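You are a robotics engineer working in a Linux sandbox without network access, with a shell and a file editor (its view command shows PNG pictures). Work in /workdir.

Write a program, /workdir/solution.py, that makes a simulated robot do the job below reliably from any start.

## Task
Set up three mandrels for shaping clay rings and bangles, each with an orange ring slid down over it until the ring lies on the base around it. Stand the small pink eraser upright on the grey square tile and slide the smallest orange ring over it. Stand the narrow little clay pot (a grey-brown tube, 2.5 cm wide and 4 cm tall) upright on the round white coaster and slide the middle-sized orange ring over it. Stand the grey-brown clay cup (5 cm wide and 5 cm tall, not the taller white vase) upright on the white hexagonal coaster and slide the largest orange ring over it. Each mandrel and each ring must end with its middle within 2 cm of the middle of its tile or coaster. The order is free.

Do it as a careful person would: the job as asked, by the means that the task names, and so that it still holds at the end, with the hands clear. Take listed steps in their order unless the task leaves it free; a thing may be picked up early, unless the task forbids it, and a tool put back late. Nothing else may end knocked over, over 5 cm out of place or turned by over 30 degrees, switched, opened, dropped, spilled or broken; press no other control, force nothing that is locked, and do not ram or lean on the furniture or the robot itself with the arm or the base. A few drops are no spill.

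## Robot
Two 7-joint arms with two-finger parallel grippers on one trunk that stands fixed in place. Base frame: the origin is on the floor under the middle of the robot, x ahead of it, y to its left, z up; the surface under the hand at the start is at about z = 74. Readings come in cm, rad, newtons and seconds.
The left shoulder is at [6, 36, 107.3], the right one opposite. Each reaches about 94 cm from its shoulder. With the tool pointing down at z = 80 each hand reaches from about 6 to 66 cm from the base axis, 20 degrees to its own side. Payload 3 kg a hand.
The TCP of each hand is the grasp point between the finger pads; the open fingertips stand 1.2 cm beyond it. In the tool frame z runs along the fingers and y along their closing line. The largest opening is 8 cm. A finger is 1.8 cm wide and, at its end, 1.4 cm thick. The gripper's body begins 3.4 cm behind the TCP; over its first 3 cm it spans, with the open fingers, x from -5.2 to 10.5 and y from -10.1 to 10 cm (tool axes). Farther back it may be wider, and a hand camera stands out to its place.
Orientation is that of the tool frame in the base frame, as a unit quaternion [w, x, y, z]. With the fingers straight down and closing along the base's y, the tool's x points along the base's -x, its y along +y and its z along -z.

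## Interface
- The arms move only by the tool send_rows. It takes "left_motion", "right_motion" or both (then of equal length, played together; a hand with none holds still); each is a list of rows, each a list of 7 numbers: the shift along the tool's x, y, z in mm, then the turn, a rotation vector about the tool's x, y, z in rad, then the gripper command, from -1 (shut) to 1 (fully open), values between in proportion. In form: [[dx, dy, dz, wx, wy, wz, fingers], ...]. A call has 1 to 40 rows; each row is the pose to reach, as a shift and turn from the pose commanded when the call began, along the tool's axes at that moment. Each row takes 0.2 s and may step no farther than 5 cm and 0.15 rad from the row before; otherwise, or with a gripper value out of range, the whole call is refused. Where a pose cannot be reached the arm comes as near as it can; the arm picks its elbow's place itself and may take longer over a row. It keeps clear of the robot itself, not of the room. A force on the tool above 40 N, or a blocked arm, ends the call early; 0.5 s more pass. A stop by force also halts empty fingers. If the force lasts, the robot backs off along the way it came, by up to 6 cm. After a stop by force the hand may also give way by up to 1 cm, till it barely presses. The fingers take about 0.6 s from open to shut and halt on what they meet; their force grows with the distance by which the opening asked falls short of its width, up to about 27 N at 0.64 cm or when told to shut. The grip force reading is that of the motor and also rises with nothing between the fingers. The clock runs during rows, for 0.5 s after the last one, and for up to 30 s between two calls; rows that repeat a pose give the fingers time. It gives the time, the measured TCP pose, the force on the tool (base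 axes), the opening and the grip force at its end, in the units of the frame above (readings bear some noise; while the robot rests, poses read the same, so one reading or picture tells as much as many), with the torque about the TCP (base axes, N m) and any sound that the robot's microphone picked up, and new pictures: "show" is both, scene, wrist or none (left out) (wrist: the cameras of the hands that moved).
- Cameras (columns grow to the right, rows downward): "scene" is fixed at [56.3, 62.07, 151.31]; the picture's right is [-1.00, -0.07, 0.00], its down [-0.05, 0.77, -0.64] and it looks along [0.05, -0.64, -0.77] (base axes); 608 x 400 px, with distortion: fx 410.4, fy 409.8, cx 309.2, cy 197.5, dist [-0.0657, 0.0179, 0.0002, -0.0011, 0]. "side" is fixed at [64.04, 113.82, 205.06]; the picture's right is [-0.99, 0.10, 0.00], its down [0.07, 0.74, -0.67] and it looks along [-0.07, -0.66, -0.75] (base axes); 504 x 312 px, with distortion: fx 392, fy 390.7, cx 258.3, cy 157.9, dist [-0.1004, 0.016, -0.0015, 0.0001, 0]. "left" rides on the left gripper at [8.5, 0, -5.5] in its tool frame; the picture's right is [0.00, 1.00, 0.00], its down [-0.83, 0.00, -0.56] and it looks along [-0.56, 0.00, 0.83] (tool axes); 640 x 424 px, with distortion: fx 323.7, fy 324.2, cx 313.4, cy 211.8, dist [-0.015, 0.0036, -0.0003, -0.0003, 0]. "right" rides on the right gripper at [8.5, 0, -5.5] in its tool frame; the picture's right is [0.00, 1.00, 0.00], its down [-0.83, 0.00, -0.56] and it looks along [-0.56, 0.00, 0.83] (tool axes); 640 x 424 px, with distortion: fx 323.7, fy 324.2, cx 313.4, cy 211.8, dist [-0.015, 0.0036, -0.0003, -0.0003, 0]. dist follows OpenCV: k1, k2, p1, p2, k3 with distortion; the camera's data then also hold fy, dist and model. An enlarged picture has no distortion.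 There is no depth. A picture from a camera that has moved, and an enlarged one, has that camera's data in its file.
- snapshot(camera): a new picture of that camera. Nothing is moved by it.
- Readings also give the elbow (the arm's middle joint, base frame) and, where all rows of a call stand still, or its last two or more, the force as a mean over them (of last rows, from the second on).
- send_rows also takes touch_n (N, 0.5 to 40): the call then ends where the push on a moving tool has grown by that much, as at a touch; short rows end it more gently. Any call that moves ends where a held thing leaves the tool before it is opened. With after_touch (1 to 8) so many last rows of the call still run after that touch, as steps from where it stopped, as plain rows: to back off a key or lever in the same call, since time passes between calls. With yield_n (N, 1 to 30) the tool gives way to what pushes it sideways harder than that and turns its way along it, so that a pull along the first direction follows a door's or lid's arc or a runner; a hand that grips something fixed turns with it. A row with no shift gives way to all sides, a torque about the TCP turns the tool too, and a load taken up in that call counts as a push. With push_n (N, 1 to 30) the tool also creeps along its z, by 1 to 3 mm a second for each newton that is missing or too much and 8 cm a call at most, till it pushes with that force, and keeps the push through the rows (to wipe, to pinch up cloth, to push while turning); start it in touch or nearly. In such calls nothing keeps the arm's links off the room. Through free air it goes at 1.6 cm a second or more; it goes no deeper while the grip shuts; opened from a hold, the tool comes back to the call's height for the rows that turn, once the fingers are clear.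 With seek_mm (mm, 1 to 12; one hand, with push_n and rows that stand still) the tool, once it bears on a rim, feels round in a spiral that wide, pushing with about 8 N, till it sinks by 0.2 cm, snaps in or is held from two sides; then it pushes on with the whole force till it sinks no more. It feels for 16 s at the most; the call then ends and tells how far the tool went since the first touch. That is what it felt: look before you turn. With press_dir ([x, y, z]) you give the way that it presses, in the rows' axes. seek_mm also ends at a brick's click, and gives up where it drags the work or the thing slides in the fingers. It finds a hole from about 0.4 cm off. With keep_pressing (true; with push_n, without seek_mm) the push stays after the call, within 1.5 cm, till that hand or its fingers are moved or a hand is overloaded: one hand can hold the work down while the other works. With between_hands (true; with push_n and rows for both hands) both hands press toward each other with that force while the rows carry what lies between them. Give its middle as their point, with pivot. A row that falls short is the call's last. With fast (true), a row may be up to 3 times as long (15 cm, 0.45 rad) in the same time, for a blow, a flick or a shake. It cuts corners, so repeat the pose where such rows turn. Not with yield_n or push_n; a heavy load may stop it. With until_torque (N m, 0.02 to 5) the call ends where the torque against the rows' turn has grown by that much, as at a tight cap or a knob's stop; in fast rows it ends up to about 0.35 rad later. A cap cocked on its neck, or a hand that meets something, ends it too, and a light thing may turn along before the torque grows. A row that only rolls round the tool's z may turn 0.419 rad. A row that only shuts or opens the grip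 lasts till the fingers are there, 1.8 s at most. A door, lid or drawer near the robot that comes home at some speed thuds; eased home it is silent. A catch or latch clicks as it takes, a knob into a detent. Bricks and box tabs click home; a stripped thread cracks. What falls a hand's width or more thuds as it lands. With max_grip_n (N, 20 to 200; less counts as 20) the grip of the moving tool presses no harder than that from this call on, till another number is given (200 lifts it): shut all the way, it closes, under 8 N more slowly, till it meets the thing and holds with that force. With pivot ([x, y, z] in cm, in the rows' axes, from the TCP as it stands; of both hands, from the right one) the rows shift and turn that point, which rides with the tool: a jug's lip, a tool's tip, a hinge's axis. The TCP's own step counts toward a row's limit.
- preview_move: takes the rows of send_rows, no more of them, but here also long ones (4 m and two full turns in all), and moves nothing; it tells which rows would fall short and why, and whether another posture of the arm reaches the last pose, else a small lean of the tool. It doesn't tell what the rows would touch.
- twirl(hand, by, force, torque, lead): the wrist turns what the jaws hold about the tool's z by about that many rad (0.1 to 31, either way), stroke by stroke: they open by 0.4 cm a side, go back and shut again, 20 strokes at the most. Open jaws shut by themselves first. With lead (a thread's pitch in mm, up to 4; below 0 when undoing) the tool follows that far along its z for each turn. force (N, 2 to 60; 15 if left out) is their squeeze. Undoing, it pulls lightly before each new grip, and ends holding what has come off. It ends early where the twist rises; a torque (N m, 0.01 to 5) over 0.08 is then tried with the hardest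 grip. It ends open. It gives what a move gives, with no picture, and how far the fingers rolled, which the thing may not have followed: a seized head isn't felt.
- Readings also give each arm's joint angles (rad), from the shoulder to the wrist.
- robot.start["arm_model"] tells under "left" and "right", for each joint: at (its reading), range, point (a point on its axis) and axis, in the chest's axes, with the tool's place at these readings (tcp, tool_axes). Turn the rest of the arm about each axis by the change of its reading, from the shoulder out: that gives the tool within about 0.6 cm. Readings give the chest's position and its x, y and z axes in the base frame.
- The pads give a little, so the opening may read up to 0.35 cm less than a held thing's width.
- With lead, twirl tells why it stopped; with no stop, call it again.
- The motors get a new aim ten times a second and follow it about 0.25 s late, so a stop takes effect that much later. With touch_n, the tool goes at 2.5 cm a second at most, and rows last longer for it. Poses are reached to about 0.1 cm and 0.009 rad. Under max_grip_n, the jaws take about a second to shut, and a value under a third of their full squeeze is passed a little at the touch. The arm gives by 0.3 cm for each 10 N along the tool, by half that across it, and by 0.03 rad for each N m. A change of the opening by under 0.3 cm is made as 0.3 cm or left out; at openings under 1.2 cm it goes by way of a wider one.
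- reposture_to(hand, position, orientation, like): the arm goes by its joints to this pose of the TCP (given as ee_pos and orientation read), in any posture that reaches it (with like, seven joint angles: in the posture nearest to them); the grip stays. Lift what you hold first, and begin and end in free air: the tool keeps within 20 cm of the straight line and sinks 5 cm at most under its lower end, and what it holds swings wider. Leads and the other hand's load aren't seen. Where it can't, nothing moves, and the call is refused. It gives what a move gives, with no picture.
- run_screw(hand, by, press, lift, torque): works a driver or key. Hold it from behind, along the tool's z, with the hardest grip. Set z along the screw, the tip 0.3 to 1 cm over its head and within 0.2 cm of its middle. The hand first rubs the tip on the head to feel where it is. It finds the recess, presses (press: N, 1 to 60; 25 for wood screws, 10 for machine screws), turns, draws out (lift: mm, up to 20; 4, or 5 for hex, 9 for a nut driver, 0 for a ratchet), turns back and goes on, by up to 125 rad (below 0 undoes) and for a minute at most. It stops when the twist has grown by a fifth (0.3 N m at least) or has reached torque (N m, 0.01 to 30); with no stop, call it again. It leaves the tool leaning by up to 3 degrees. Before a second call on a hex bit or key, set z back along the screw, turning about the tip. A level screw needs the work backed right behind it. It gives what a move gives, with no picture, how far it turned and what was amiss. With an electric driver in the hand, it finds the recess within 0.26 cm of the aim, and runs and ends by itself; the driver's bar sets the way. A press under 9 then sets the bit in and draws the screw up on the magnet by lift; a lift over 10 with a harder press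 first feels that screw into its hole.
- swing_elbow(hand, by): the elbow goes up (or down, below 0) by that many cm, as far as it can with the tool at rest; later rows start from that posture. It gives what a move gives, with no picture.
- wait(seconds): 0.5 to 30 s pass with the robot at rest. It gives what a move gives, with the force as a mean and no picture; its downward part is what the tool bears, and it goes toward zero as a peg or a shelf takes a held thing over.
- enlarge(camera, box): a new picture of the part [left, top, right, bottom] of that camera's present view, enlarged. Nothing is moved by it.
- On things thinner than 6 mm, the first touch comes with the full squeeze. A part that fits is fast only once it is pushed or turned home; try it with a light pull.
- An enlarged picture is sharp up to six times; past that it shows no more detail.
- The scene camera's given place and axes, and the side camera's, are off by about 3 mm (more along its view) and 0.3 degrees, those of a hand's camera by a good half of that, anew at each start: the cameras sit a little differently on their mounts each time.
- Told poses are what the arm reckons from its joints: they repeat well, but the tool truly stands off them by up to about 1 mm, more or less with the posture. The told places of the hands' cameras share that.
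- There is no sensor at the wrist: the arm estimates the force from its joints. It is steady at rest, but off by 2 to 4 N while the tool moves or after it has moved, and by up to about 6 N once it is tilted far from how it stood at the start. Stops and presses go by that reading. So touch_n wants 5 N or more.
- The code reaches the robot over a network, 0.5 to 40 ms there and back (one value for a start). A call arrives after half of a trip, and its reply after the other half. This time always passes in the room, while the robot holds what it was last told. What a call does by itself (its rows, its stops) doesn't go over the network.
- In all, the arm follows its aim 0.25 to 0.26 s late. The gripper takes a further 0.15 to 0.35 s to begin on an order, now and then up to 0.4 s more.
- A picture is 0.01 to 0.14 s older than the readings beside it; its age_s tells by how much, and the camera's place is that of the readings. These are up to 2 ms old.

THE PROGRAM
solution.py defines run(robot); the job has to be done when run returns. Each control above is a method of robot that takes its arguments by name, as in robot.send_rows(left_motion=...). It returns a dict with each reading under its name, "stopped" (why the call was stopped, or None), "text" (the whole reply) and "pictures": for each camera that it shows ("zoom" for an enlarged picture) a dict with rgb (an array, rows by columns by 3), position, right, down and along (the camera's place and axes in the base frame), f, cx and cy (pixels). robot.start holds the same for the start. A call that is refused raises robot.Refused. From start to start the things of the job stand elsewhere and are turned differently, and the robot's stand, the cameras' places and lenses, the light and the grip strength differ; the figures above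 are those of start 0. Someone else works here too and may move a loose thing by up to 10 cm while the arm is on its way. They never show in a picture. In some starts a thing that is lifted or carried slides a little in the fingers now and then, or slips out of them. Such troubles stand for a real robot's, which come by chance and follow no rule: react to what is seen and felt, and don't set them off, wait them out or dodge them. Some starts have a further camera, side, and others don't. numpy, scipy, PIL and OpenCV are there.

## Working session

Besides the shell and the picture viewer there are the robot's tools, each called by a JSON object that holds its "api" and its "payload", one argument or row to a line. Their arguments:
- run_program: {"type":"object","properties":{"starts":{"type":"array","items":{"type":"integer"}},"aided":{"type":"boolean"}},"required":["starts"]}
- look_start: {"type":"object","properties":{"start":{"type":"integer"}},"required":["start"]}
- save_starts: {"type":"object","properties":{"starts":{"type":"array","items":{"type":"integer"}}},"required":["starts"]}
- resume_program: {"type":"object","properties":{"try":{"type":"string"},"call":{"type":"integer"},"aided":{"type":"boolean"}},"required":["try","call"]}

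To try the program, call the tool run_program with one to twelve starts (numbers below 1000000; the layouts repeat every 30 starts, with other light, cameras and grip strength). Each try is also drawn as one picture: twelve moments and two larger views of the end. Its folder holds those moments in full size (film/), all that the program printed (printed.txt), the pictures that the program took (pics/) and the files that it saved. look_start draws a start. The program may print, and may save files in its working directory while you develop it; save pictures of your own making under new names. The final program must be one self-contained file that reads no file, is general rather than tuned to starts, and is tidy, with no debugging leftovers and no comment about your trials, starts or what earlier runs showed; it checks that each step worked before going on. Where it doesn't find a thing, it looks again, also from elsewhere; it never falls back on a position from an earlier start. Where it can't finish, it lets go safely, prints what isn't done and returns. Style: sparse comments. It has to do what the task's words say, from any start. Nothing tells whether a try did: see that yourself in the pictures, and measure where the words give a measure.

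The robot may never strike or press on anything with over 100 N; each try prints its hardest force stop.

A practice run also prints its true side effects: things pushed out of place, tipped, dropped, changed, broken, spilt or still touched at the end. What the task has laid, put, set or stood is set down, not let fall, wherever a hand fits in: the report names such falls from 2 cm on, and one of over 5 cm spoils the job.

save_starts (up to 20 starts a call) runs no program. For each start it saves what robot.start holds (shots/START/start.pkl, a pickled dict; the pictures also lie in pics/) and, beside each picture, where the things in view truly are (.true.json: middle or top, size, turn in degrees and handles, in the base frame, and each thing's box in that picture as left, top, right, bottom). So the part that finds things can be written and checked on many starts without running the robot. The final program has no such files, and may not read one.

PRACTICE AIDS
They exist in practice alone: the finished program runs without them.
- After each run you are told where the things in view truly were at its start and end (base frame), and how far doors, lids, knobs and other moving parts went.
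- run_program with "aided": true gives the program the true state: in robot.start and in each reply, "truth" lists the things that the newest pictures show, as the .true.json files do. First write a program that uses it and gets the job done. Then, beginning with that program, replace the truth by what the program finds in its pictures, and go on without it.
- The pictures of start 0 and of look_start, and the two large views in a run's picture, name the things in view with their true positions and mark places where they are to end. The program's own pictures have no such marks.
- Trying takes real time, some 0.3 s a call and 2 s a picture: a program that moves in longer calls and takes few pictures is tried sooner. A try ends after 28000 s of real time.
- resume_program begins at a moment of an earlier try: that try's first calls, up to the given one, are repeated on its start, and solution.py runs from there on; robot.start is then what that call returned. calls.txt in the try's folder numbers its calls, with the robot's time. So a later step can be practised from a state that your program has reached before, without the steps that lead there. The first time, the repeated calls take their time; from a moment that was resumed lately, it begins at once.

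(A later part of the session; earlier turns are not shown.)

View /workdir/dev/m1.png

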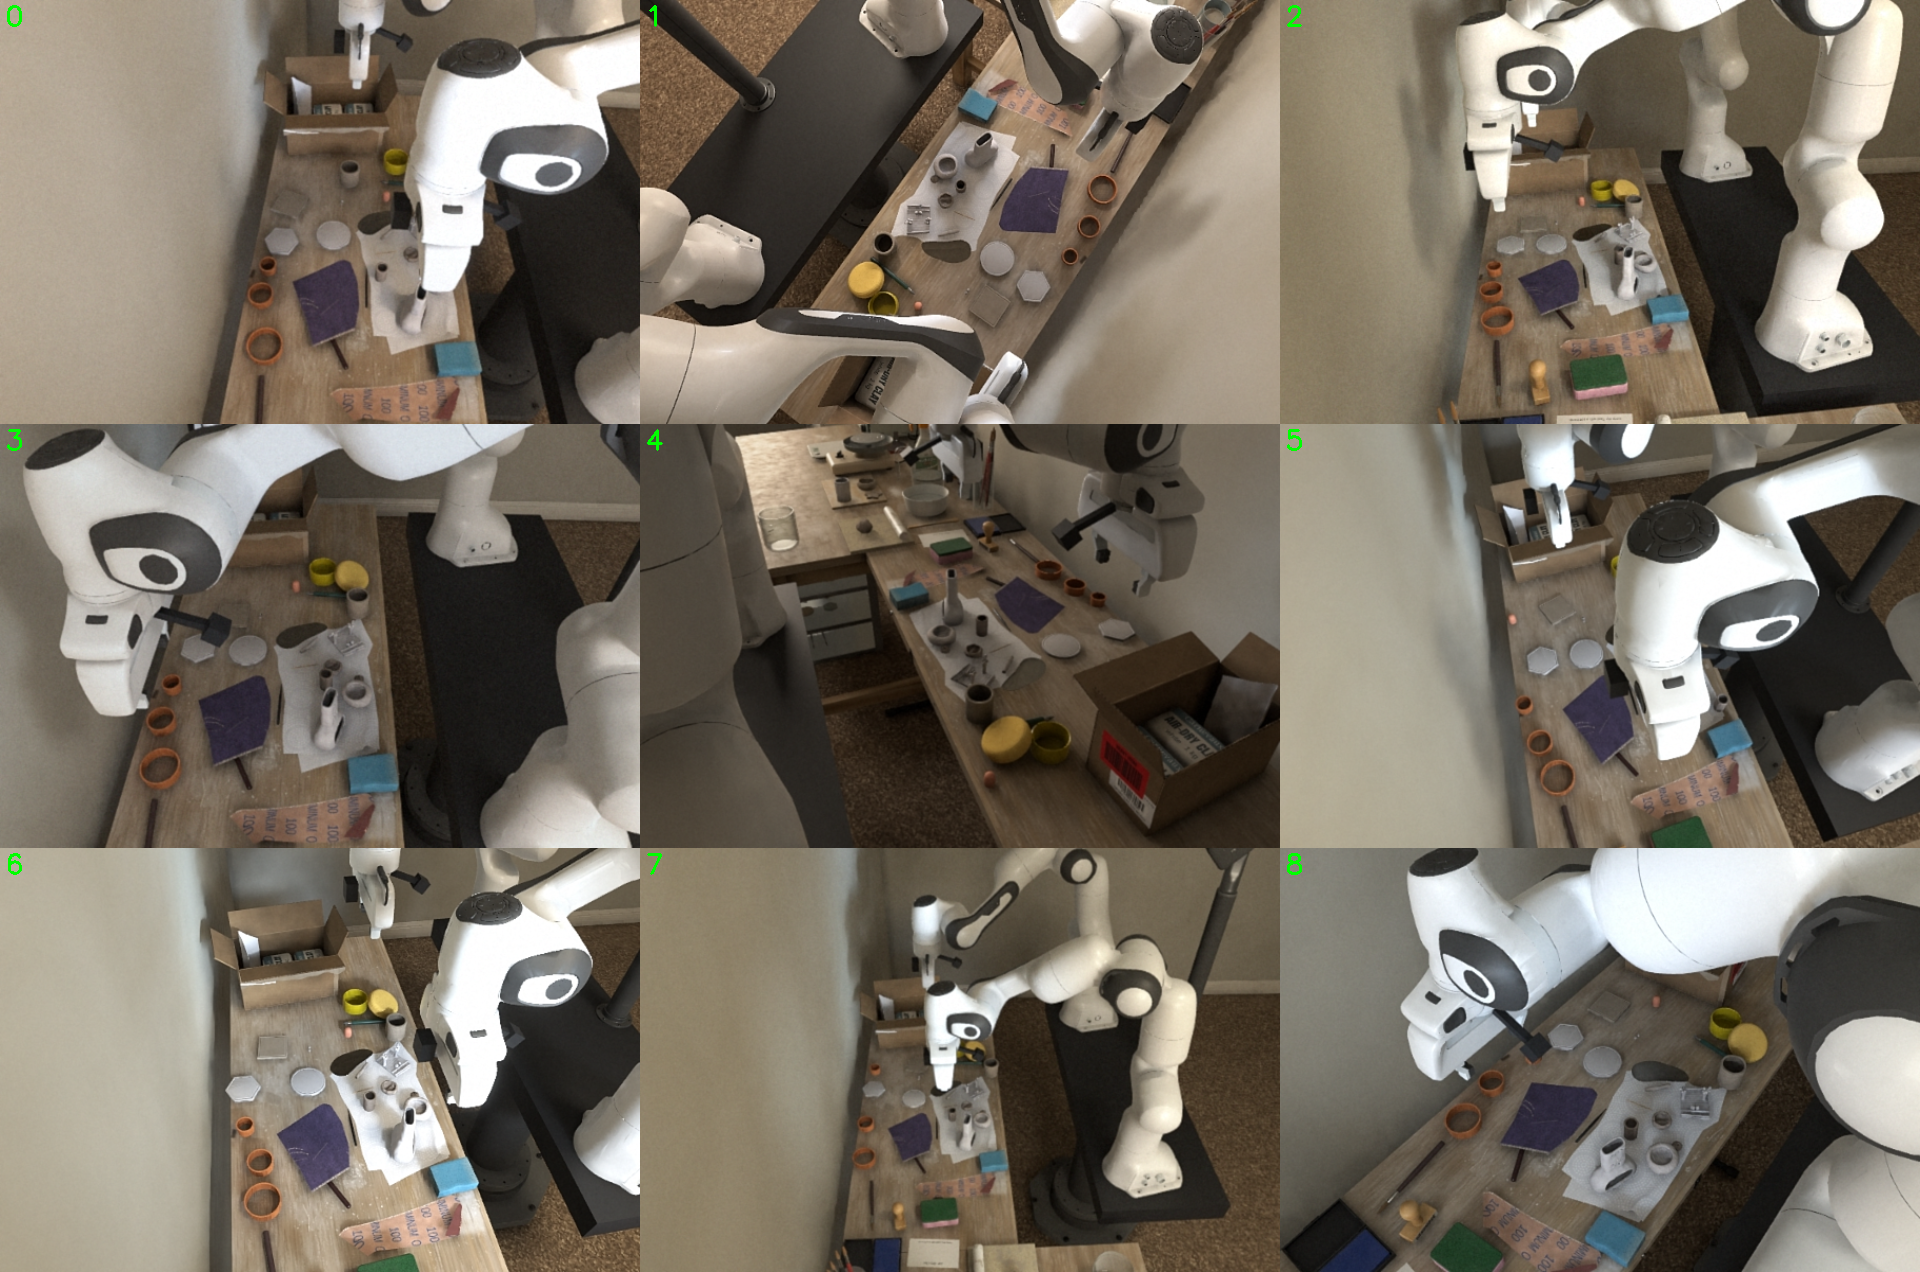

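View /workdir/dev/m2.png

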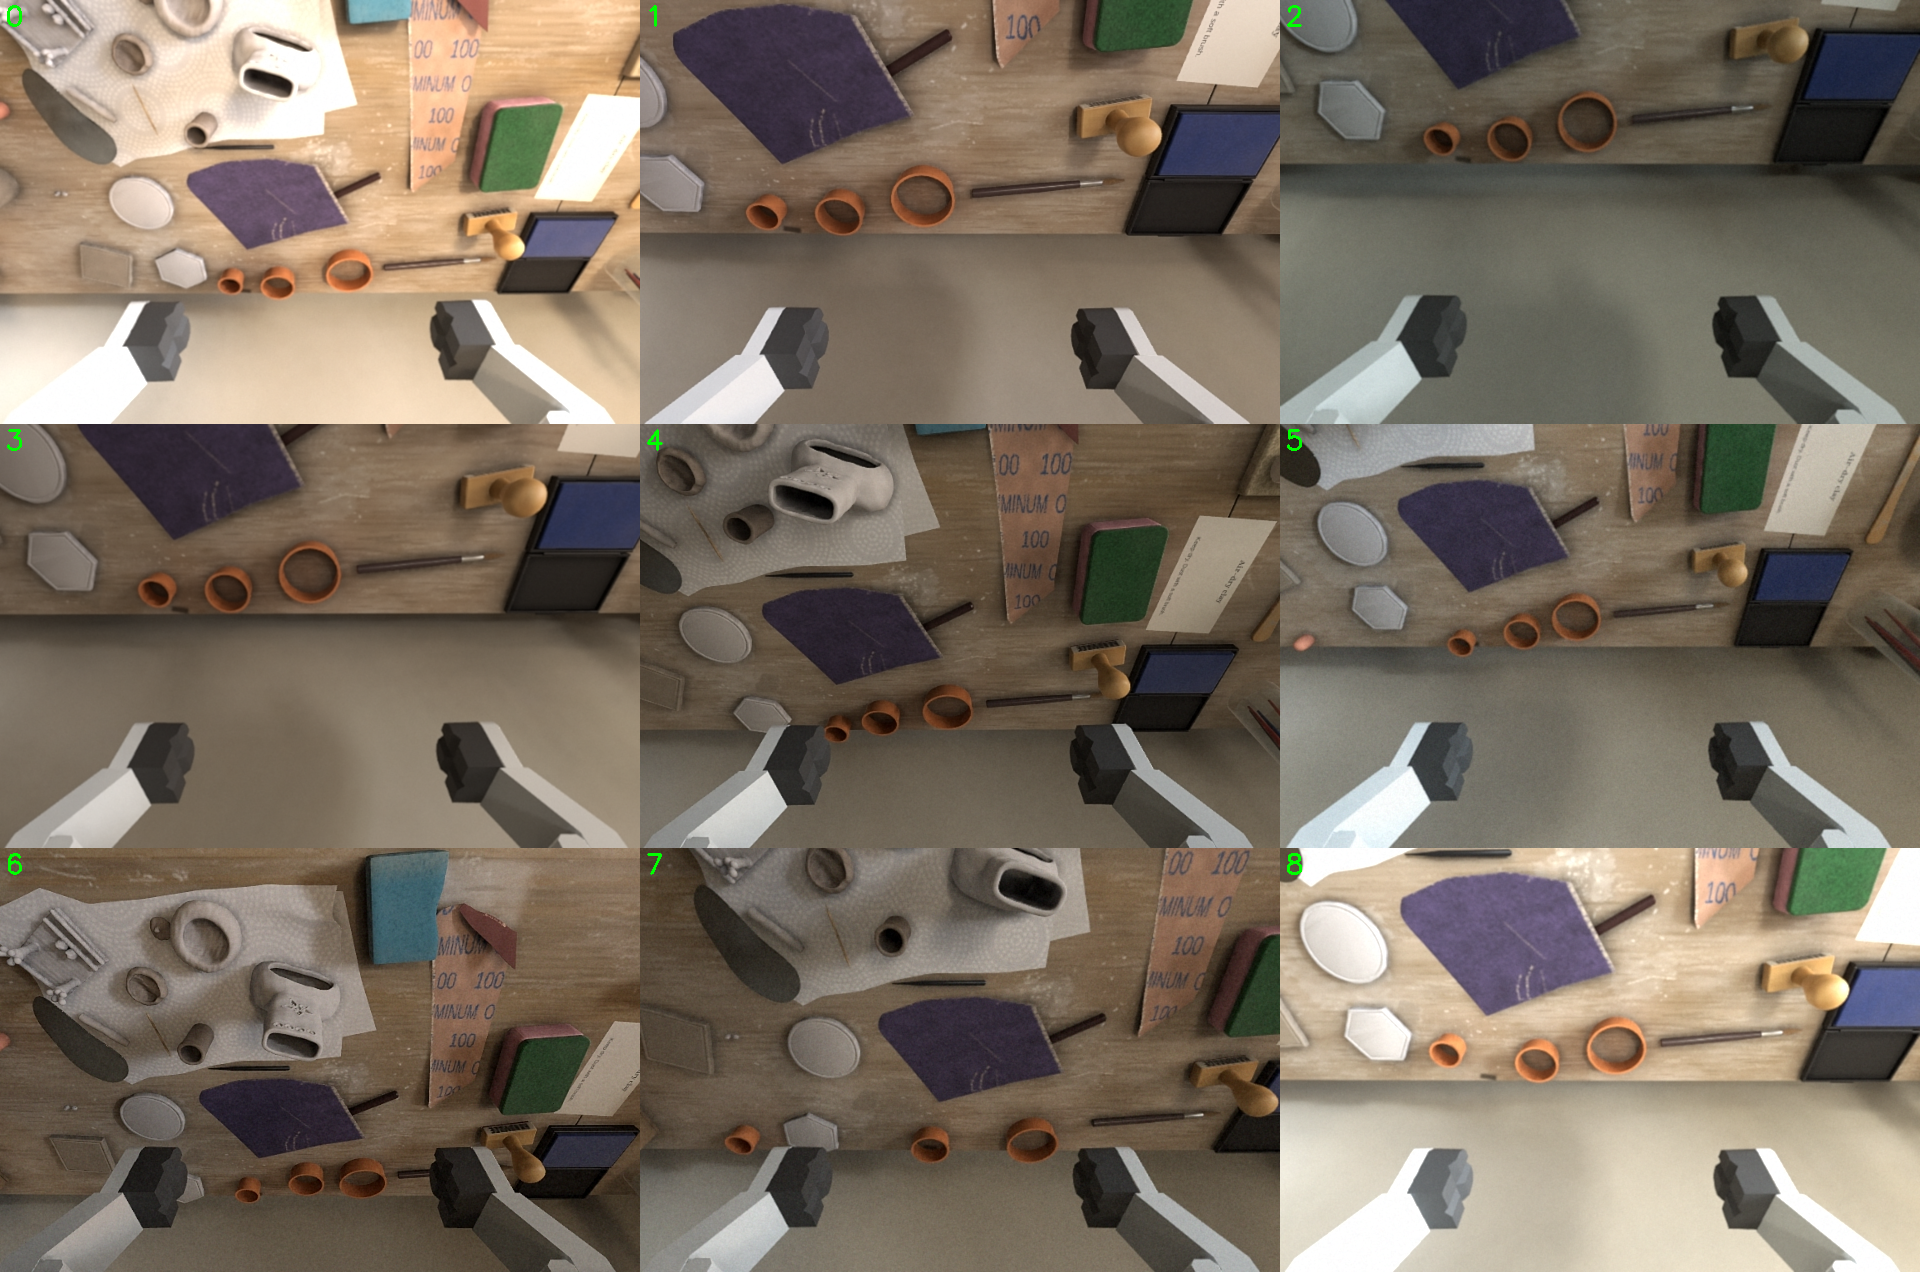

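View /workdir/dev/m3.png

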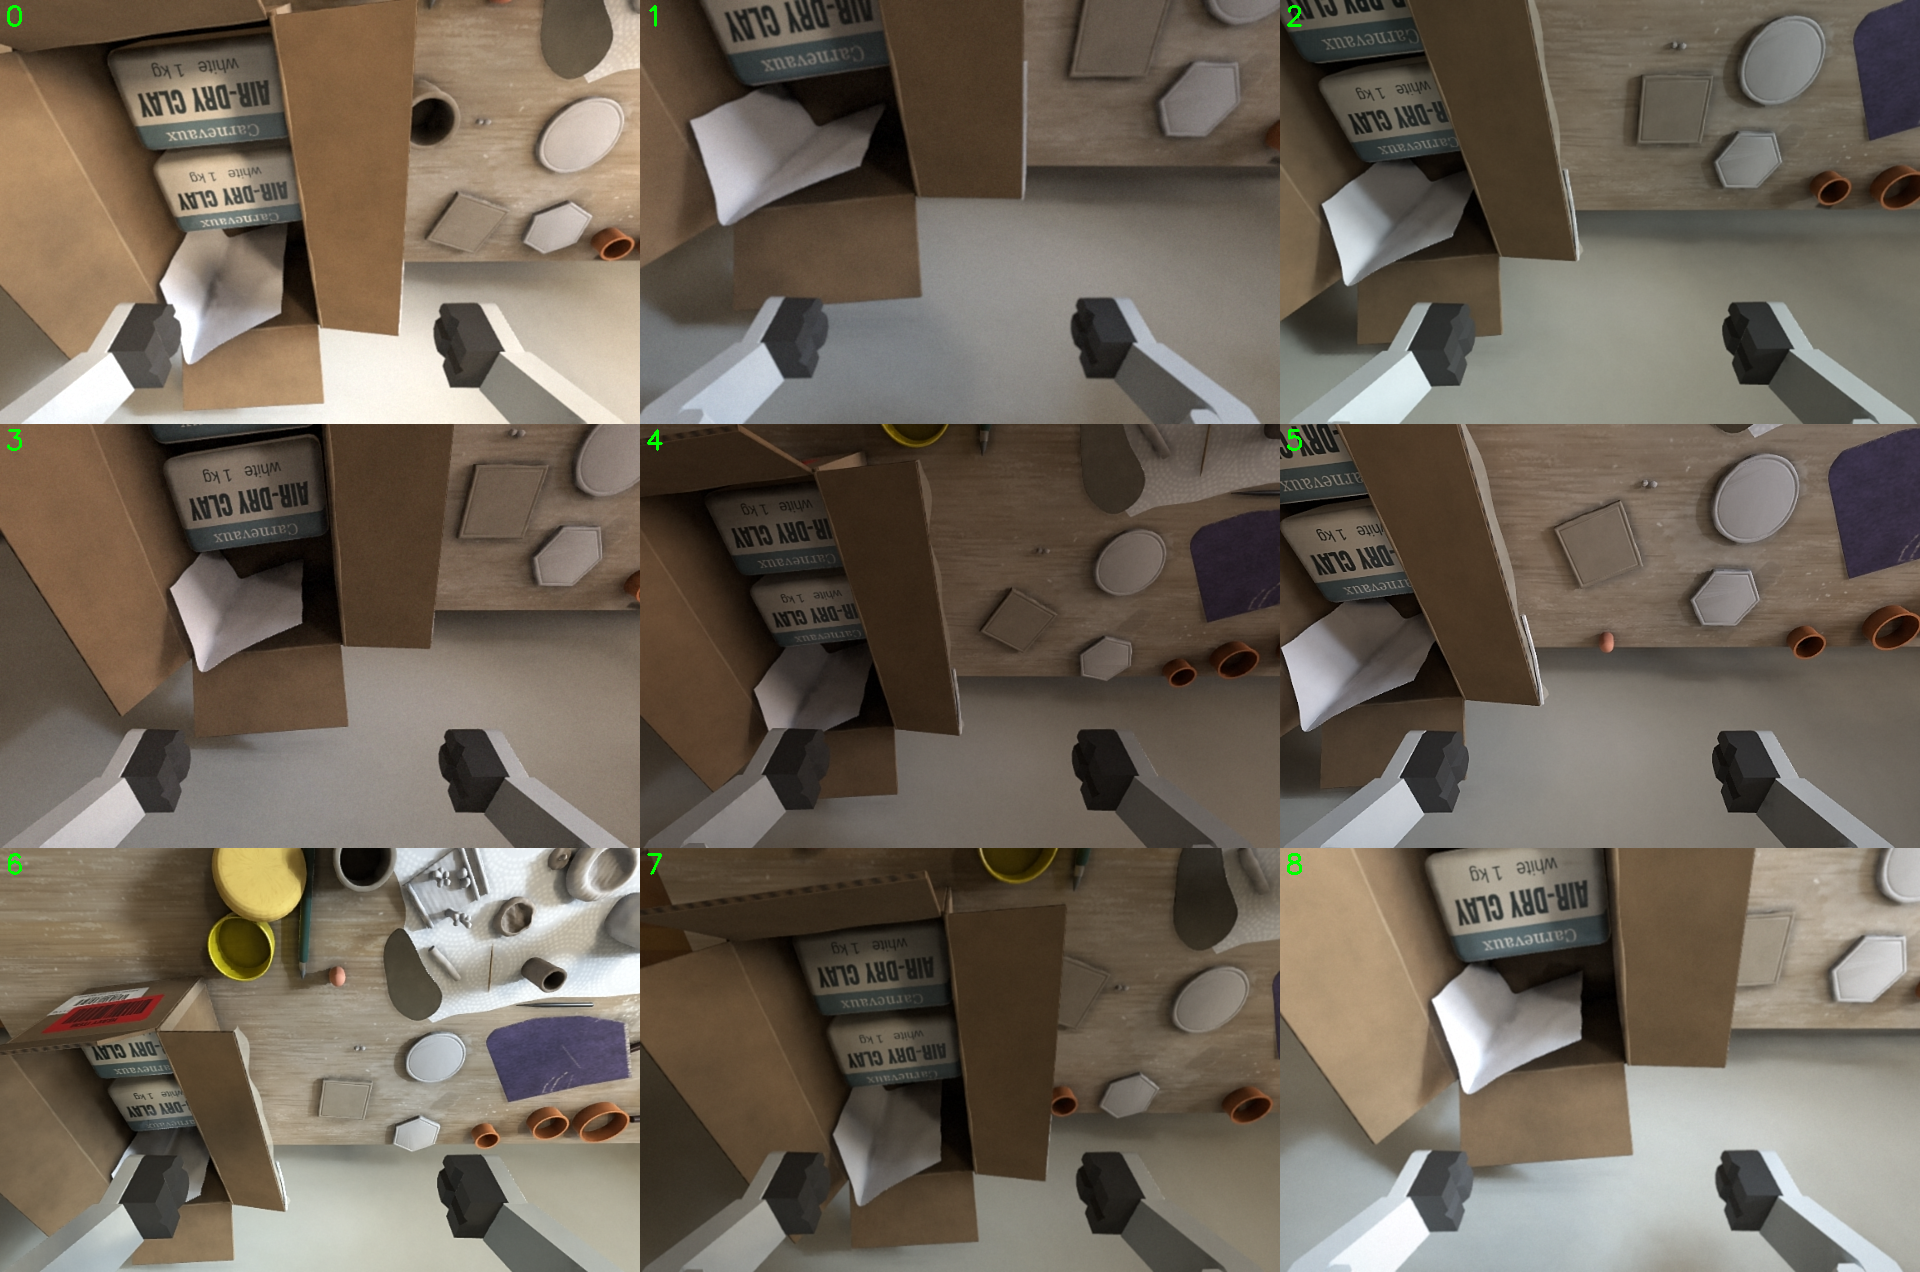

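```bash
cd /workdir; pip list 2>/dev/null | head -40; which gcc g++ cc; cat > dev/base.py <<'E'
import numpy as np, pickle, time, os
from scipy.spatial.transform import Rotation as Rot

def quat(q): return Rot.from_quat([q[1],q[2],q[3],q[0]]).as_matrix()
DOWN=np.diag([-1.,1,-1])
def ori(yaw=0,tilt=0,roll=0):
    # tilt>0: camera side goes up
    return Rot.from_euler('z',yaw,degrees=True).as_matrix()@DOWN@Rot.from_euler('y',tilt,degrees=True).as_matrix()@Rot.from_euler('x',roll,degrees=True).as_matrix()
class Bot:
    def __init__(s,robot):
        s.r=robot; s.st=dict(robot.start); s.grip={'left':1.,'right':1.}; s.log=[]
    def upd(s,rep):
        s.st.update({k:v for k,v in rep.items() if k!='pictures'}); return rep
    def pose(s,h): return np.array(s.st[h+'_ee_pos']),quat(s.st[h+'_orientation'])
    def move(s,goals,step=3.,turn=.12,**kw):
        n=1;D={}
        for h,(p,R) in goals.items():
            p0,R0=s.pose(h); d=R0.T@(np.array(p,float)-p0); w=Rot.from_matrix(R0.T@R).as_rotvec()
            n=max(n,int(np.ceil(np.linalg.norm(d)/step)),int(np.ceil(np.linalg.norm(w)/turn))); D[h]=(d,w)
        n=min(n,39)
        a={h+'_motion':[[*map(float,d*10*min(i,n)/n),*map(float,w*min(i,n)/n),s.grip[h]] for i in range(1,n+2)] for h,(d,w) in D.items()}
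        rep=s.upd(s.r.send_rows(**a,**kw))
        for h,(p,R) in goals.items():
            p1,R1=s.pose(h)
            print('move',h,np.round(p,1),'err',np.round(p1-p,2),round(np.degrees(Rot.from_matrix(R1.T@R).magnitude()),2),rep['stopped'],'F',s.st[h+'_force'],'w',s.st[h+'_width'],s.st[h+'_finger_force'],s.st[h+'_joint angles'])
        return rep
    def snap(s,cam,tag=''):
        rep=s.r.snapshot(camera=cam); p=rep['pictures'][cam]
        s.log.append(dict(tag=tag,cam=cam,pic=p,st={k:v for k,v in s.st.items() if k!='arm_model'},truth=rep.get('truth'))); return p
    def zoom(s,cam,box,tag=''):
        rep=s.r.enlarge(camera=cam,box=[int(b) for b in box]); p=rep['pictures']['zoom']
        s.log.append(dict(tag=tag,cam=cam+'z',pic=p,st={k:v for k,v in s.st.items() if k!='arm_model'},truth=rep.get('truth'))); return p
    def save(s): pickle.dump(s.log,open('log.pkl','wb'))
def project(c,P):
    d=np.array(P,float)-c['position']; z=d@c['along']
    return np.stack([c['cx']+c['f']*(d@c['right'])/z,c['cy']+c.get('fy',c['f'])*(d@c['down'])/z],-1)
E
cat dev/base.py > solution.py; cat >> solution.py <<'E'
def run(robot):
    print(os.getcwd(), os.path.exists('/workdir/dev/base.py'), os.cpu_count(), dir(robot))
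    t0=time.time()
    b=Bot(robot)
    sc=robot.start['pictures']['scene']
    b.move({'left':([45,25,100],ori()),'right':([45,-25,105],ori())})
    print(time.time()-t0)
    def zs(tag):
        u,v=project(sc,b.pose('left')[0]+[0,0,12])
        b.zoom('scene',[max(u-120,0),max(v-90,0),u+120,v+90],tag)
    zs('a')
    print(time.time()-t0)
    # right camera looks at the left hand, level
    Rr=ori(90,-56)
    b.move({'right':([45,-5,112],ori(90,0))})
    b.move({'right':([45,-5,112],ori(90,-50))})
    b.snap('right','hand0')
    print(time.time()-t0)
    b.move({'left':([45,25,100],ori(-90))})
    b.snap('right','hand-90'); zs('b')
    b.move({'left':([45,25,100],ori(0))})
    b.move({'left':([45,25,100],ori(90))})
    b.snap('right','hand90'); zs('c')
    b.move({'left':([45,25,100],ori(0))})
    b.move({'right':([45,-5,112],ori(90,0))})
    b.move({'right':([45,-25,105],ori(0,0))})
    b.move({'left':([45,15,105],ori(0,34)),'right':([45,-20,105],ori(0,34))})
    b.snap('left','top');b.snap('right','top')
    b.zoom('left',[60,250,260,424],'finger')
    b.zoom('left',[100,100,320,260],'z')
    print(b.st['text'])
    print(time.time()-t0)
    b.save()
E
```

```text
which: no gcc in (/usr/local/sbin:/usr/local/bin:/usr/sbin:/usr/bin:/sbin:/bin)
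which: no g++ in (/usr/local/sbin:/usr/local/bin:/usr/sbin:/usr/bin:/sbin:/bin)
which: no cc in (/usr/local/sbin:/usr/local/bin:/usr/sbin:/usr/bin:/sbin:/bin)
```

{"api": "run_program", "payload": {
  "starts": [2],
  "aided": true
}}

```text
start 2: the program ran to its end; ended at 30 s after 20 calls; force stops 0; side effects: none; picture: runs/003_start2/film.png
truly, at the start (base frame, cm): pink eraser middle [44.5, -17.9, 75.2], turned -90.0 degrees; damp clay tile middle [57.5, -9.0, 74.3], turned -90.0 degrees; small shaping ring middle [66.0, 10.0, 75.0], turned -90.0 degrees; tall clay pot middle [37.2, 9.0, 76.1], turned -90.0 degrees; round clay coaster middle [53.0, 0.5, 74.3], turned -90.0 degrees; medium shaping ring middle [66.0, 18.0, 75.0], turned -90.0 degrees; damp clay cup middle [31.0, -11.0, 76.6], turned -90.0 degrees; hexagonal clay coaster middle [63.0, 0.0, 74.3], turned -90.0 degrees; large shaping ring middle [64.0, 27.0, 75.0], turned -90.0 degrees; near side flap middle [53.9, -22.6, 87.1], turned to 78.0 degrees (shut -90.0, open 78.0); back end flap middle [69.2, -31.1, 88.3], turned to 48.0 degrees (shut -90.0, open 48.0); front end flap middle [41.8, -34.1, 89.2], turned to 22.0 degrees (shut -90.0, open 22.0); far side flap middle [55.8, -40.7, 89.4], turned to 26.0 degrees (shut -90.0, open 26.0); packing paper middle [63.7, -34.2, 81.2], its own corners [[63.0, -28.4, 74.4], [61.1, -37.9, 74.4], [61.1, -38.0, 85.9], [63.5, -28.2, 86.8]], 11% lying open; cardboard box middle [54.9, -32.7, 80.2], turned -84.0 degrees; clay crumb middle [51.6, -9.7, 74.3], turned -50.0 degrees
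truly, at the end (base frame, cm): pink eraser middle [44.5, -17.9, 75.2], turned -90.0 degrees; damp clay tile middle [57.5, -9.0, 74.3], turned -90.0 degrees; small shaping ring middle [66.0, 10.0, 75.0], turned -90.0 degrees; tall clay pot middle [37.2, 9.0, 76.1], turned -90.0 degrees; round clay coaster middle [53.0, 0.5, 74.3], turned -90.0 degrees; medium shaping ring middle [66.0, 18.0, 75.0], turned -90.0 degrees; damp clay cup middle [31.0, -11.0, 76.6], turned -90.0 degrees; hexagonal clay coaster middle [63.0, 0.0, 74.3], turned -90.0 degrees; large shaping ring middle [64.0, 27.0, 75.0], turned -90.0 degrees; near side flap middle [53.9, -22.6, 87.1], turned to 78.0 degrees (shut -90.0, open 78.0); front end flap middle [41.8, -34.1, 89.2], turned to 22.0 degrees (shut -90.0, open 22.0); far side flap middle [55.8, -40.7, 89.4], turned to 26.0 degrees (shut -90.0, open 26.0); clay chiminea middle [36.5, 18.5, 79.2], turned -106.0 degrees; yellow slip cup middle [38.5, -22.1, 75.6], turned -90.0 degrees; steel modelling tool middle [45.6, 13.1, 74.3], turned 91.0 degrees; clay pack middle [47.8, -33.5, 77.4], turned -85.0 degrees
truly, parts that move: near side flap turns from -90 (shut) to 78 (open) degrees: 78 at the start, 78 to 78 on the way, 78 at the end; back end flap turns from -90 (shut) to 48 (open) degrees: 48 at the start, 48 to 48 on the way, 48 at the end; front end flap turns from -90 (shut) to 22 (open) degrees: 22 at the start, 22 to 22 on the way, 22 at the end; far side flap turns from -90 (shut) to 26 (open) degrees: 26 at the start, 26 to 26 on the way, 26 at the end
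None F [0.1, -2.4, -0.2] w 8.0 0.1 [0.176, -0.337, 0.101, 2.628, 0.04, 0.846, 0.243]
move right [ 45 -25 105] err [-0.05  0.01 -0.01] 0.11 None F [-0.5, 0.2, 0.4] w 8.0 0.1 [0.248, -0.412, 0.026, 2.555, 0.014, 0.997, 0.264]
3.5783257484436035
4.971045970916748
move right [ 45  -5 112] err [ 0.09 -0.02  0.01] 0.28 None F [-1.9, -0.8, 1.3] w 8.0 0.1 [0.588, -0.18, 0.075, 2.143, 0.019, 1.178, -0.92]
move right [ 45  -5 112] err [0.03 0.03 0.  ] 0.48 None F [1.4, 1.9, 0.9] w 8.0 0.1 [0.754, -0.347, -0.234, 2.471, 1.014, 0.789, -1.719]
14.989577531814575
move left [ 45  25 100] err [0.04 0.04 0.03] 0.51 None F [0.9, -0.7, 0.0] w 8.0 0.1 [0.401, -0.333, -0.131, 2.62, -0.049, 0.86, -1.26]
move left [ 45  25 100] err [-0.01 -0.03 -0.03] 0.47 None F [1.2, -1.8, -0.1] w 8.0 0.2 [0.169, -0.337, 0.106, 2.628, 0.052, 0.845, 0.239]
move left [ 45  25 100] err [-0.04  0.05  0.01] 0.26 None F [1.3, -0.6, 0.3] w 8.0 0.0 [-0.07, -0.354, 0.349, 2.623, 0.15, 0.86, 1.731]
move left [ 45  25 100] err [ 0.01 -0.03  0.01] 0.34 None F [1.8, -1.7, -0.7] w 8.0 0.1 [0.164, -0.337, 0.115, 2.627, 0.044, 0.846, 0.244]
move right [ 45  -5 112] err [ 0.03 -0.04 -0.01] 0.27 None F [-0.7, 0.5, 0.3] w 8.0 0.2 [0.576, -0.183, 0.087, 2.149, 0.021, 1.175, -0.918]
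move right [ 45 -25 105] err [-0.07 -0.02  0.13] 0.53 None F [0.0, 0.8, 0.8] w 8.0 0.0 [0.253, -0.414, 0.024, 2.553, 0.002, 1.002, 0.272]
move left [ 45  15 105] err [-0.01  0.03  0.06] 0.24 None F [0.1, -0.6, -1.0] w 8.0 0.0 [0.234, 0.049, 0.161, 2.033, 0.208, 1.616, 0.344]
move right [ 45 -20 105] err [ 0.01  0.08 -0.01] 0.32 None F [0.3, -0.4, 0.8] w 8.0 0.1 [0.288, 0.003, 0.016, 2.091, 0.173, 1.623, 0.262]
t: 29.7
left_ee_pos: [44.99, 15.03, 105.06]
left_orientation: [-0.293, 0.002, 0.956, 0.0]
left_force: [0.1, -0.6, -1.0]
left_torque: [0.02, 0.2, 0.13]
left_width: 8.0
left_finger_force: 0.0
left_joint angles: [0.234, 0.049, 0.161, 2.033, 0.208, 1.616, 0.344]
left_elbow: [15.1, 32.51, 138.5]
right_ee_pos: [45.01, -19.92, 104.99]
right_orientation: [-0.295, 0.0, 0.956, 0.001]
right_force: [0.3, -0.4, 0.8]
right_torque: [0.06, -0.01, 0.17]
right_width: 8.0
right_finger_force: 0.1
right_joint angles: [0.288, 0.003, 0.016, 2.091, 0.173, 1.623, 0.262]
right_elbow: [14.01, -33.5, 138.9]
left joints allow a turn about the tool's z of: [3.84, -1.745]
right joints allow a turn about the tool's z of: [1.745, -3.84]
chest position: [0.02, -0.01, 107.29]
chest axes: [[1.0, 0.0, -0.0001], [0.0, 1.0, 0.0], [0.0001, 0.0, 1.0]]
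52.74428653717041
```

```bash
cd /workdir; ls -R runs/003_start2 | head -60; head -3 runs/003_start2/printed.txt; cat runs/003_start2/calls.txt
```

```text
runs/003_start2:
calls.txt
film
film.png
log.pkl
pics
printed.txt
solution.py

runs/003_start2/film:
00_0s.png
01_5s.png
02_5s.png
03_12s.png
04_12s.png
05_19s.png
06_19s.png
07_24s.png
08_24s.png
09_30s.png
10_30s.png
11_30s.png

runs/003_start2/pics:
000_left.json
000_left.png
000_right.json
000_right.png
000_scene.json
000_scene.png
000_side.json
000_side.png
002_zoom.json
002_zoom.png
006_right.json
006_right.png
009_right.json
009_right.png
010_zoom.json
010_zoom.png
014_right.json
014_right.png
015_zoom.json
015_zoom.png
022_left.json
022_left.png
023_right.json
023_right.png
024_zoom.json
024_zoom.png
025_zoom.json
025_zoom.png
/workdir/runs/003_start2 True 2 ['Refused', '__class__', '__delattr__', '__dict__', '__dir__', '__doc__', '__eq__', '__firstlineno__', '__format__', '__ge__', '__getattr__', '__getattribute__', '__getstate__', '__gt__', '__hash__', '__init__', '__init_subclass__', '__le__', '__lt__', '__module__', '__ne__', '__new__', '__reduce__', '__reduce_ex__', '__repr__', '__setattr__', '__sizeof__', '__static_attributes__', '__str__', '__subclasshook__', '__weakref__', '_answer', '_n', 'start']
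move left [ 45  25 100] err [ 0.   -0.06 -0.02] 0.34 None F [0.1, -2.4, -0.2] w 8.0 0.1 [0.176, -0.337, 0.101, 2.628, 0.04, 0.846, 0.243]
move right [ 45 -25 105] err [-0.05  0.01 -0.01] 0.11 None F [-0.5, 0.2, 0.4] w 8.0 0.1 [0.248, -0.412, 0.026, 2.555, 0.014, 0.997, 0.264]
1 2.0 s send_rows
2 2.0 s enlarge
3 5.5 s send_rows
4 8.0 s send_rows
5 8.0 s snapshot
6 11.5 s send_rows
7 11.5 s snapshot
8 11.6 s enlarge
9 15.1 s send_rows
10 18.6 s send_rows
11 18.6 s snapshot
12 18.6 s enlarge
13 22.1 s send_rows
14 24.4 s send_rows
15 27.9 s send_rows
16 29.7 s send_rows
17 29.7 s snapshot
18 29.7 s snapshot
19 29.7 s enlarge
20 29.7 s enlarge
```

```bash
cd /workdir/runs/003_start2/pics; python3 -c "
import cv2,numpy as np
fs=['002_zoom','010_zoom','015_zoom','006_right','009_right','014_right','022_left','023_right','024_zoom']
ims=[cv2.imread(f+'.png') for f in fs]
print([i.shape for i in ims])
ims=[cv2.resize(i,(640,424)) for i in ims]
cv2.imwrite('/workdir/dev/m1.png',np.vstack([np.hstack(ims[i:i+3]) for i in range(0,9,3)]))
"; cat 025_zoom.json
```

```text
[(397, 608, 3), (397, 608, 3), (397, 608, 3), (424, 640, 3), (424, 640, 3), (424, 640, 3), (424, 640, 3), (424, 640, 3), (422, 640, 3)]
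{"position": [40.94, 15.05, 114.34], "right": [0.0032, 1.0, 0.001], "down": [1.0, -0.0032, 0.0027], "along": [0.0027, 0.0009, -1.0], "f": 850.5, "cx": 593.4, "cy": 295.0, "age_s": 0.047}
```

View /workdir/dev/m1.png

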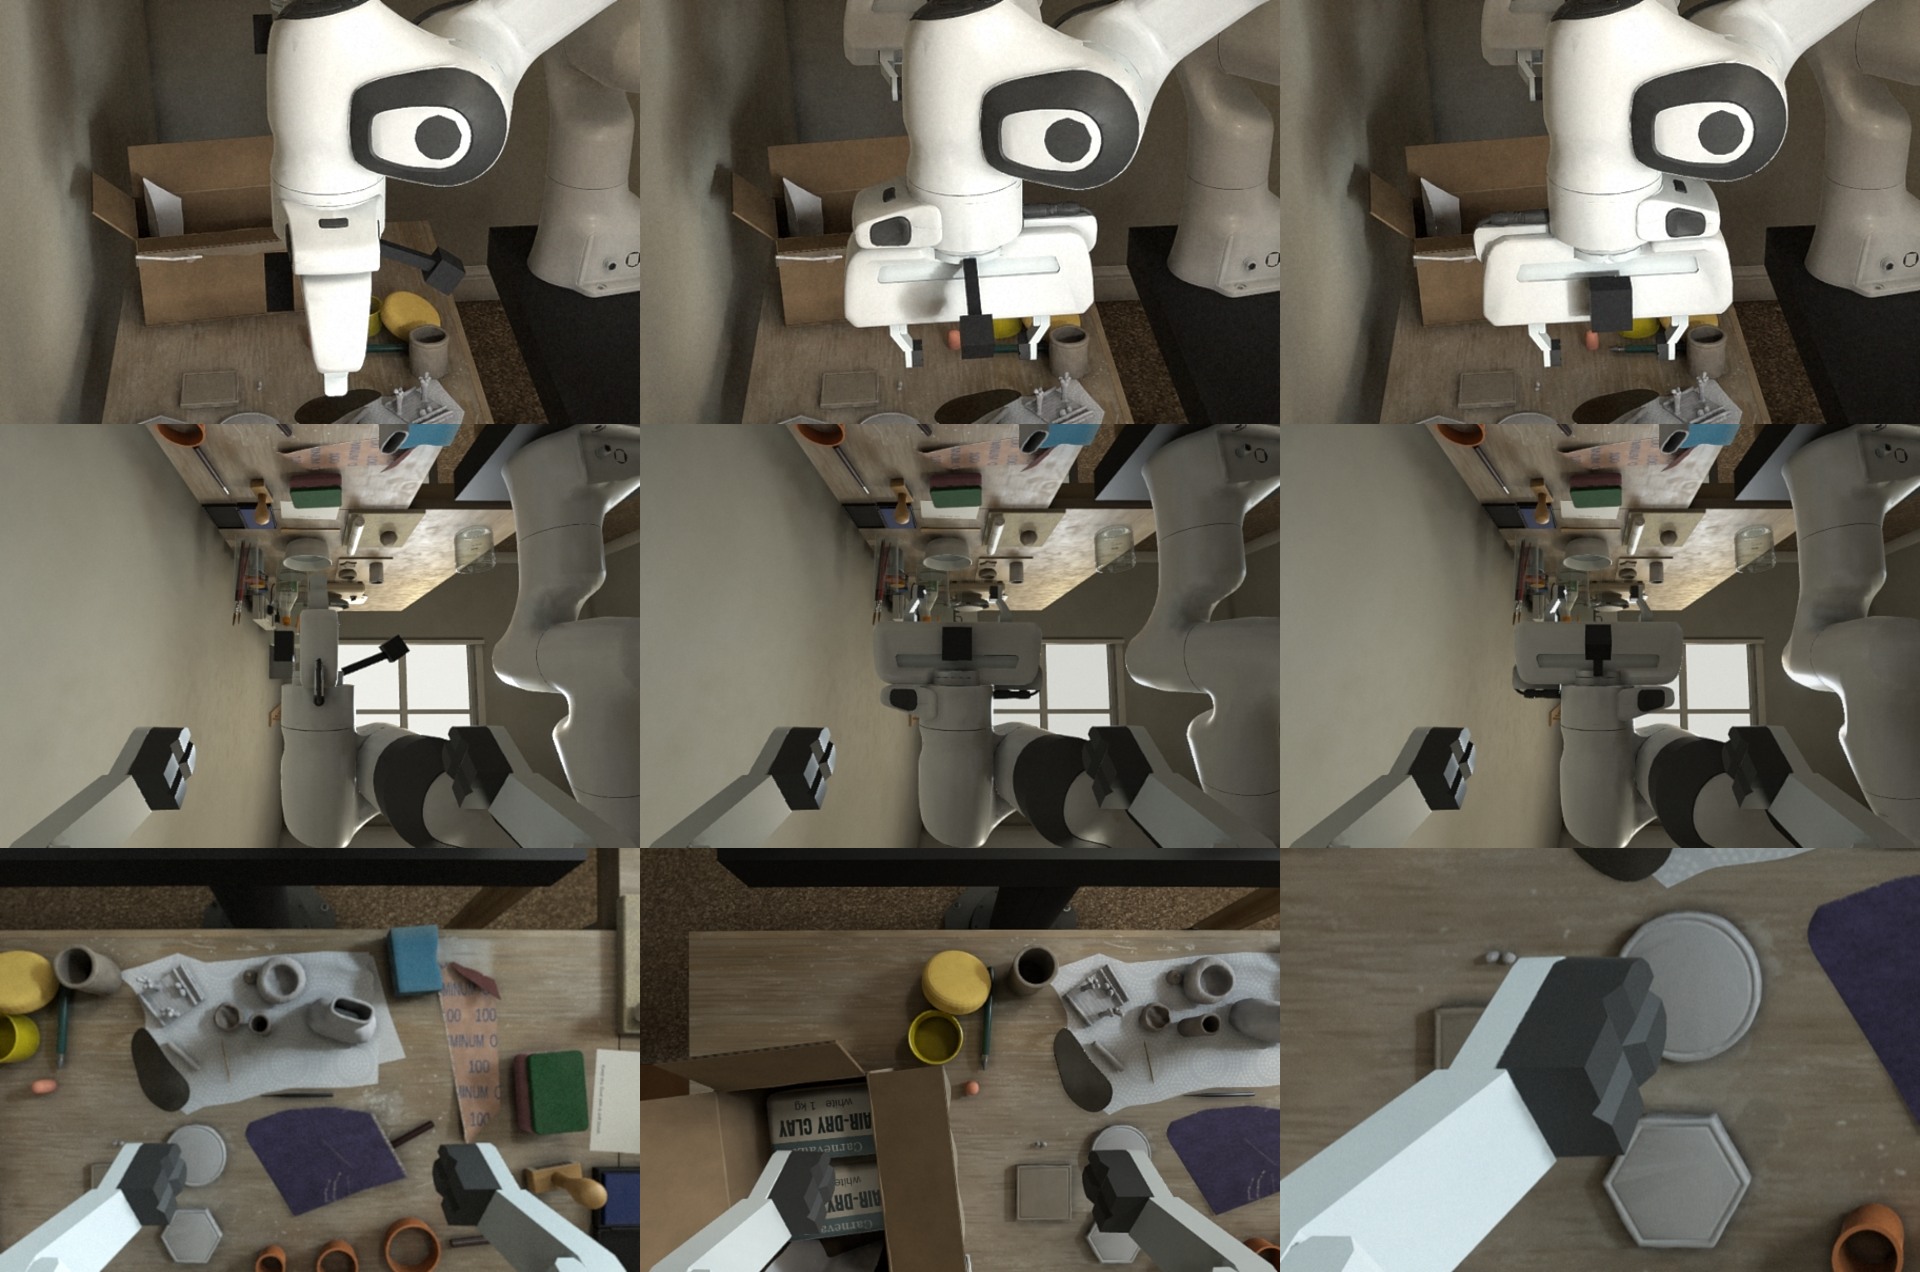

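View /workdir/runs/003_start2/pics/025_zoom.png

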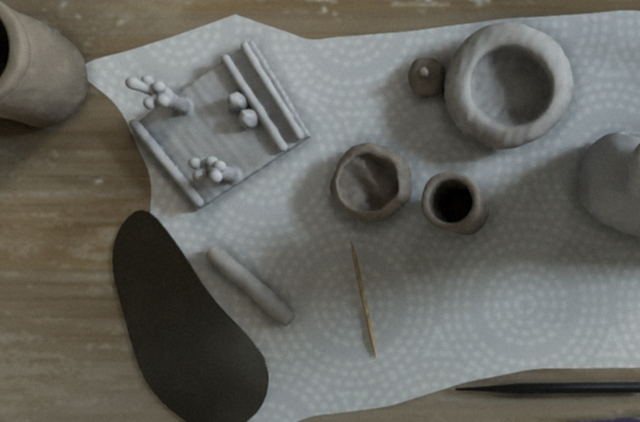

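```bash
cd /workdir; cat dev/base.py > solution.py; cat >> solution.py <<'E'
def run(robot):
    t0=time.time()
    b=Bot(robot)
    b.grip={'left':-1.,'right':-1.}
    for (xl,yl),(xr,yr),tl in [((40,25),(40,-25),34),((46,14),(46,-16),34),((50,25),(50,-6),20),((50,5),(50,-28),20),((36,5),(36,-35),25)]:
        b.move({'left':([xl,yl,106],ori(0,tl)),'right':([xr,yr,106],ori(0,tl))})
        b.snap('left','top');b.snap('right','top')
    b.move({'left':([45,30,105],ori(0,0)),'right':([45,-12,105],ori(0,0))})
    # wall
    b.move({'left':([62,20,100],ori(0,-60))})
    b.move({'left':([80,20,100],ori(0,-60))},touch_n=6)
    print(b.st['text'])
    b.move({'left':([60,20,100],ori(0,-60))})
    b.grip['left']=1.
    b.move({'left':([50,22,100],ori(0,0))})
    # right camera looks at left hand
    b.move({'right':([50,-8,108],ori(90,0))})
    b.move({'right':([50,-8,108],ori(90,-56))})
    def zh(tag,dz,half):
        c=b.snap('right',tag)
        u,v=project(c,b.pose('left')[0]+[0,0,dz]); b.zoom('right',[max(0,u-half*1.5),max(0,v-half),u+half*1.5,v+half],tag)
    b.move({'left':([50,22,106],ori(0,0))}); zh('h0',5,90)
    b.move({'left':([50,22,106],ori(90,0))}); zh('h90',5,90)
    b.move({'left':([50,22,106],ori(0,0))})
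    b.move({'right':([50,-8,108],ori(90,0))})
    b.move({'right':([45,-25,108],ori(0,0))})
    # close looks
    b.move({'left':([60,18,86],ori(0,0))}); b.snap('left','rings')
    b.move({'left':([56,0,88],ori(0,0))}); b.snap('left','bases')
    b.move({'left':([50,25,105],ori(0,0))})
    b.move({'right':([42,-10,100],ori(0,0))})
    b.move({'right':([46,-10,90],ori(0,0))}); c=b.snap('right','eraser')
    u,v=project(c,[44.5,-17.9,75.2]); b.zoom('right',[max(0,u-53),max(0,v-35),u+53,v+35],'eraser')
    b.move({'right':([42,-10,100],ori(0,0))})
    print(time.time()-t0)
    b.save()
E
```

```text
(no output)
```

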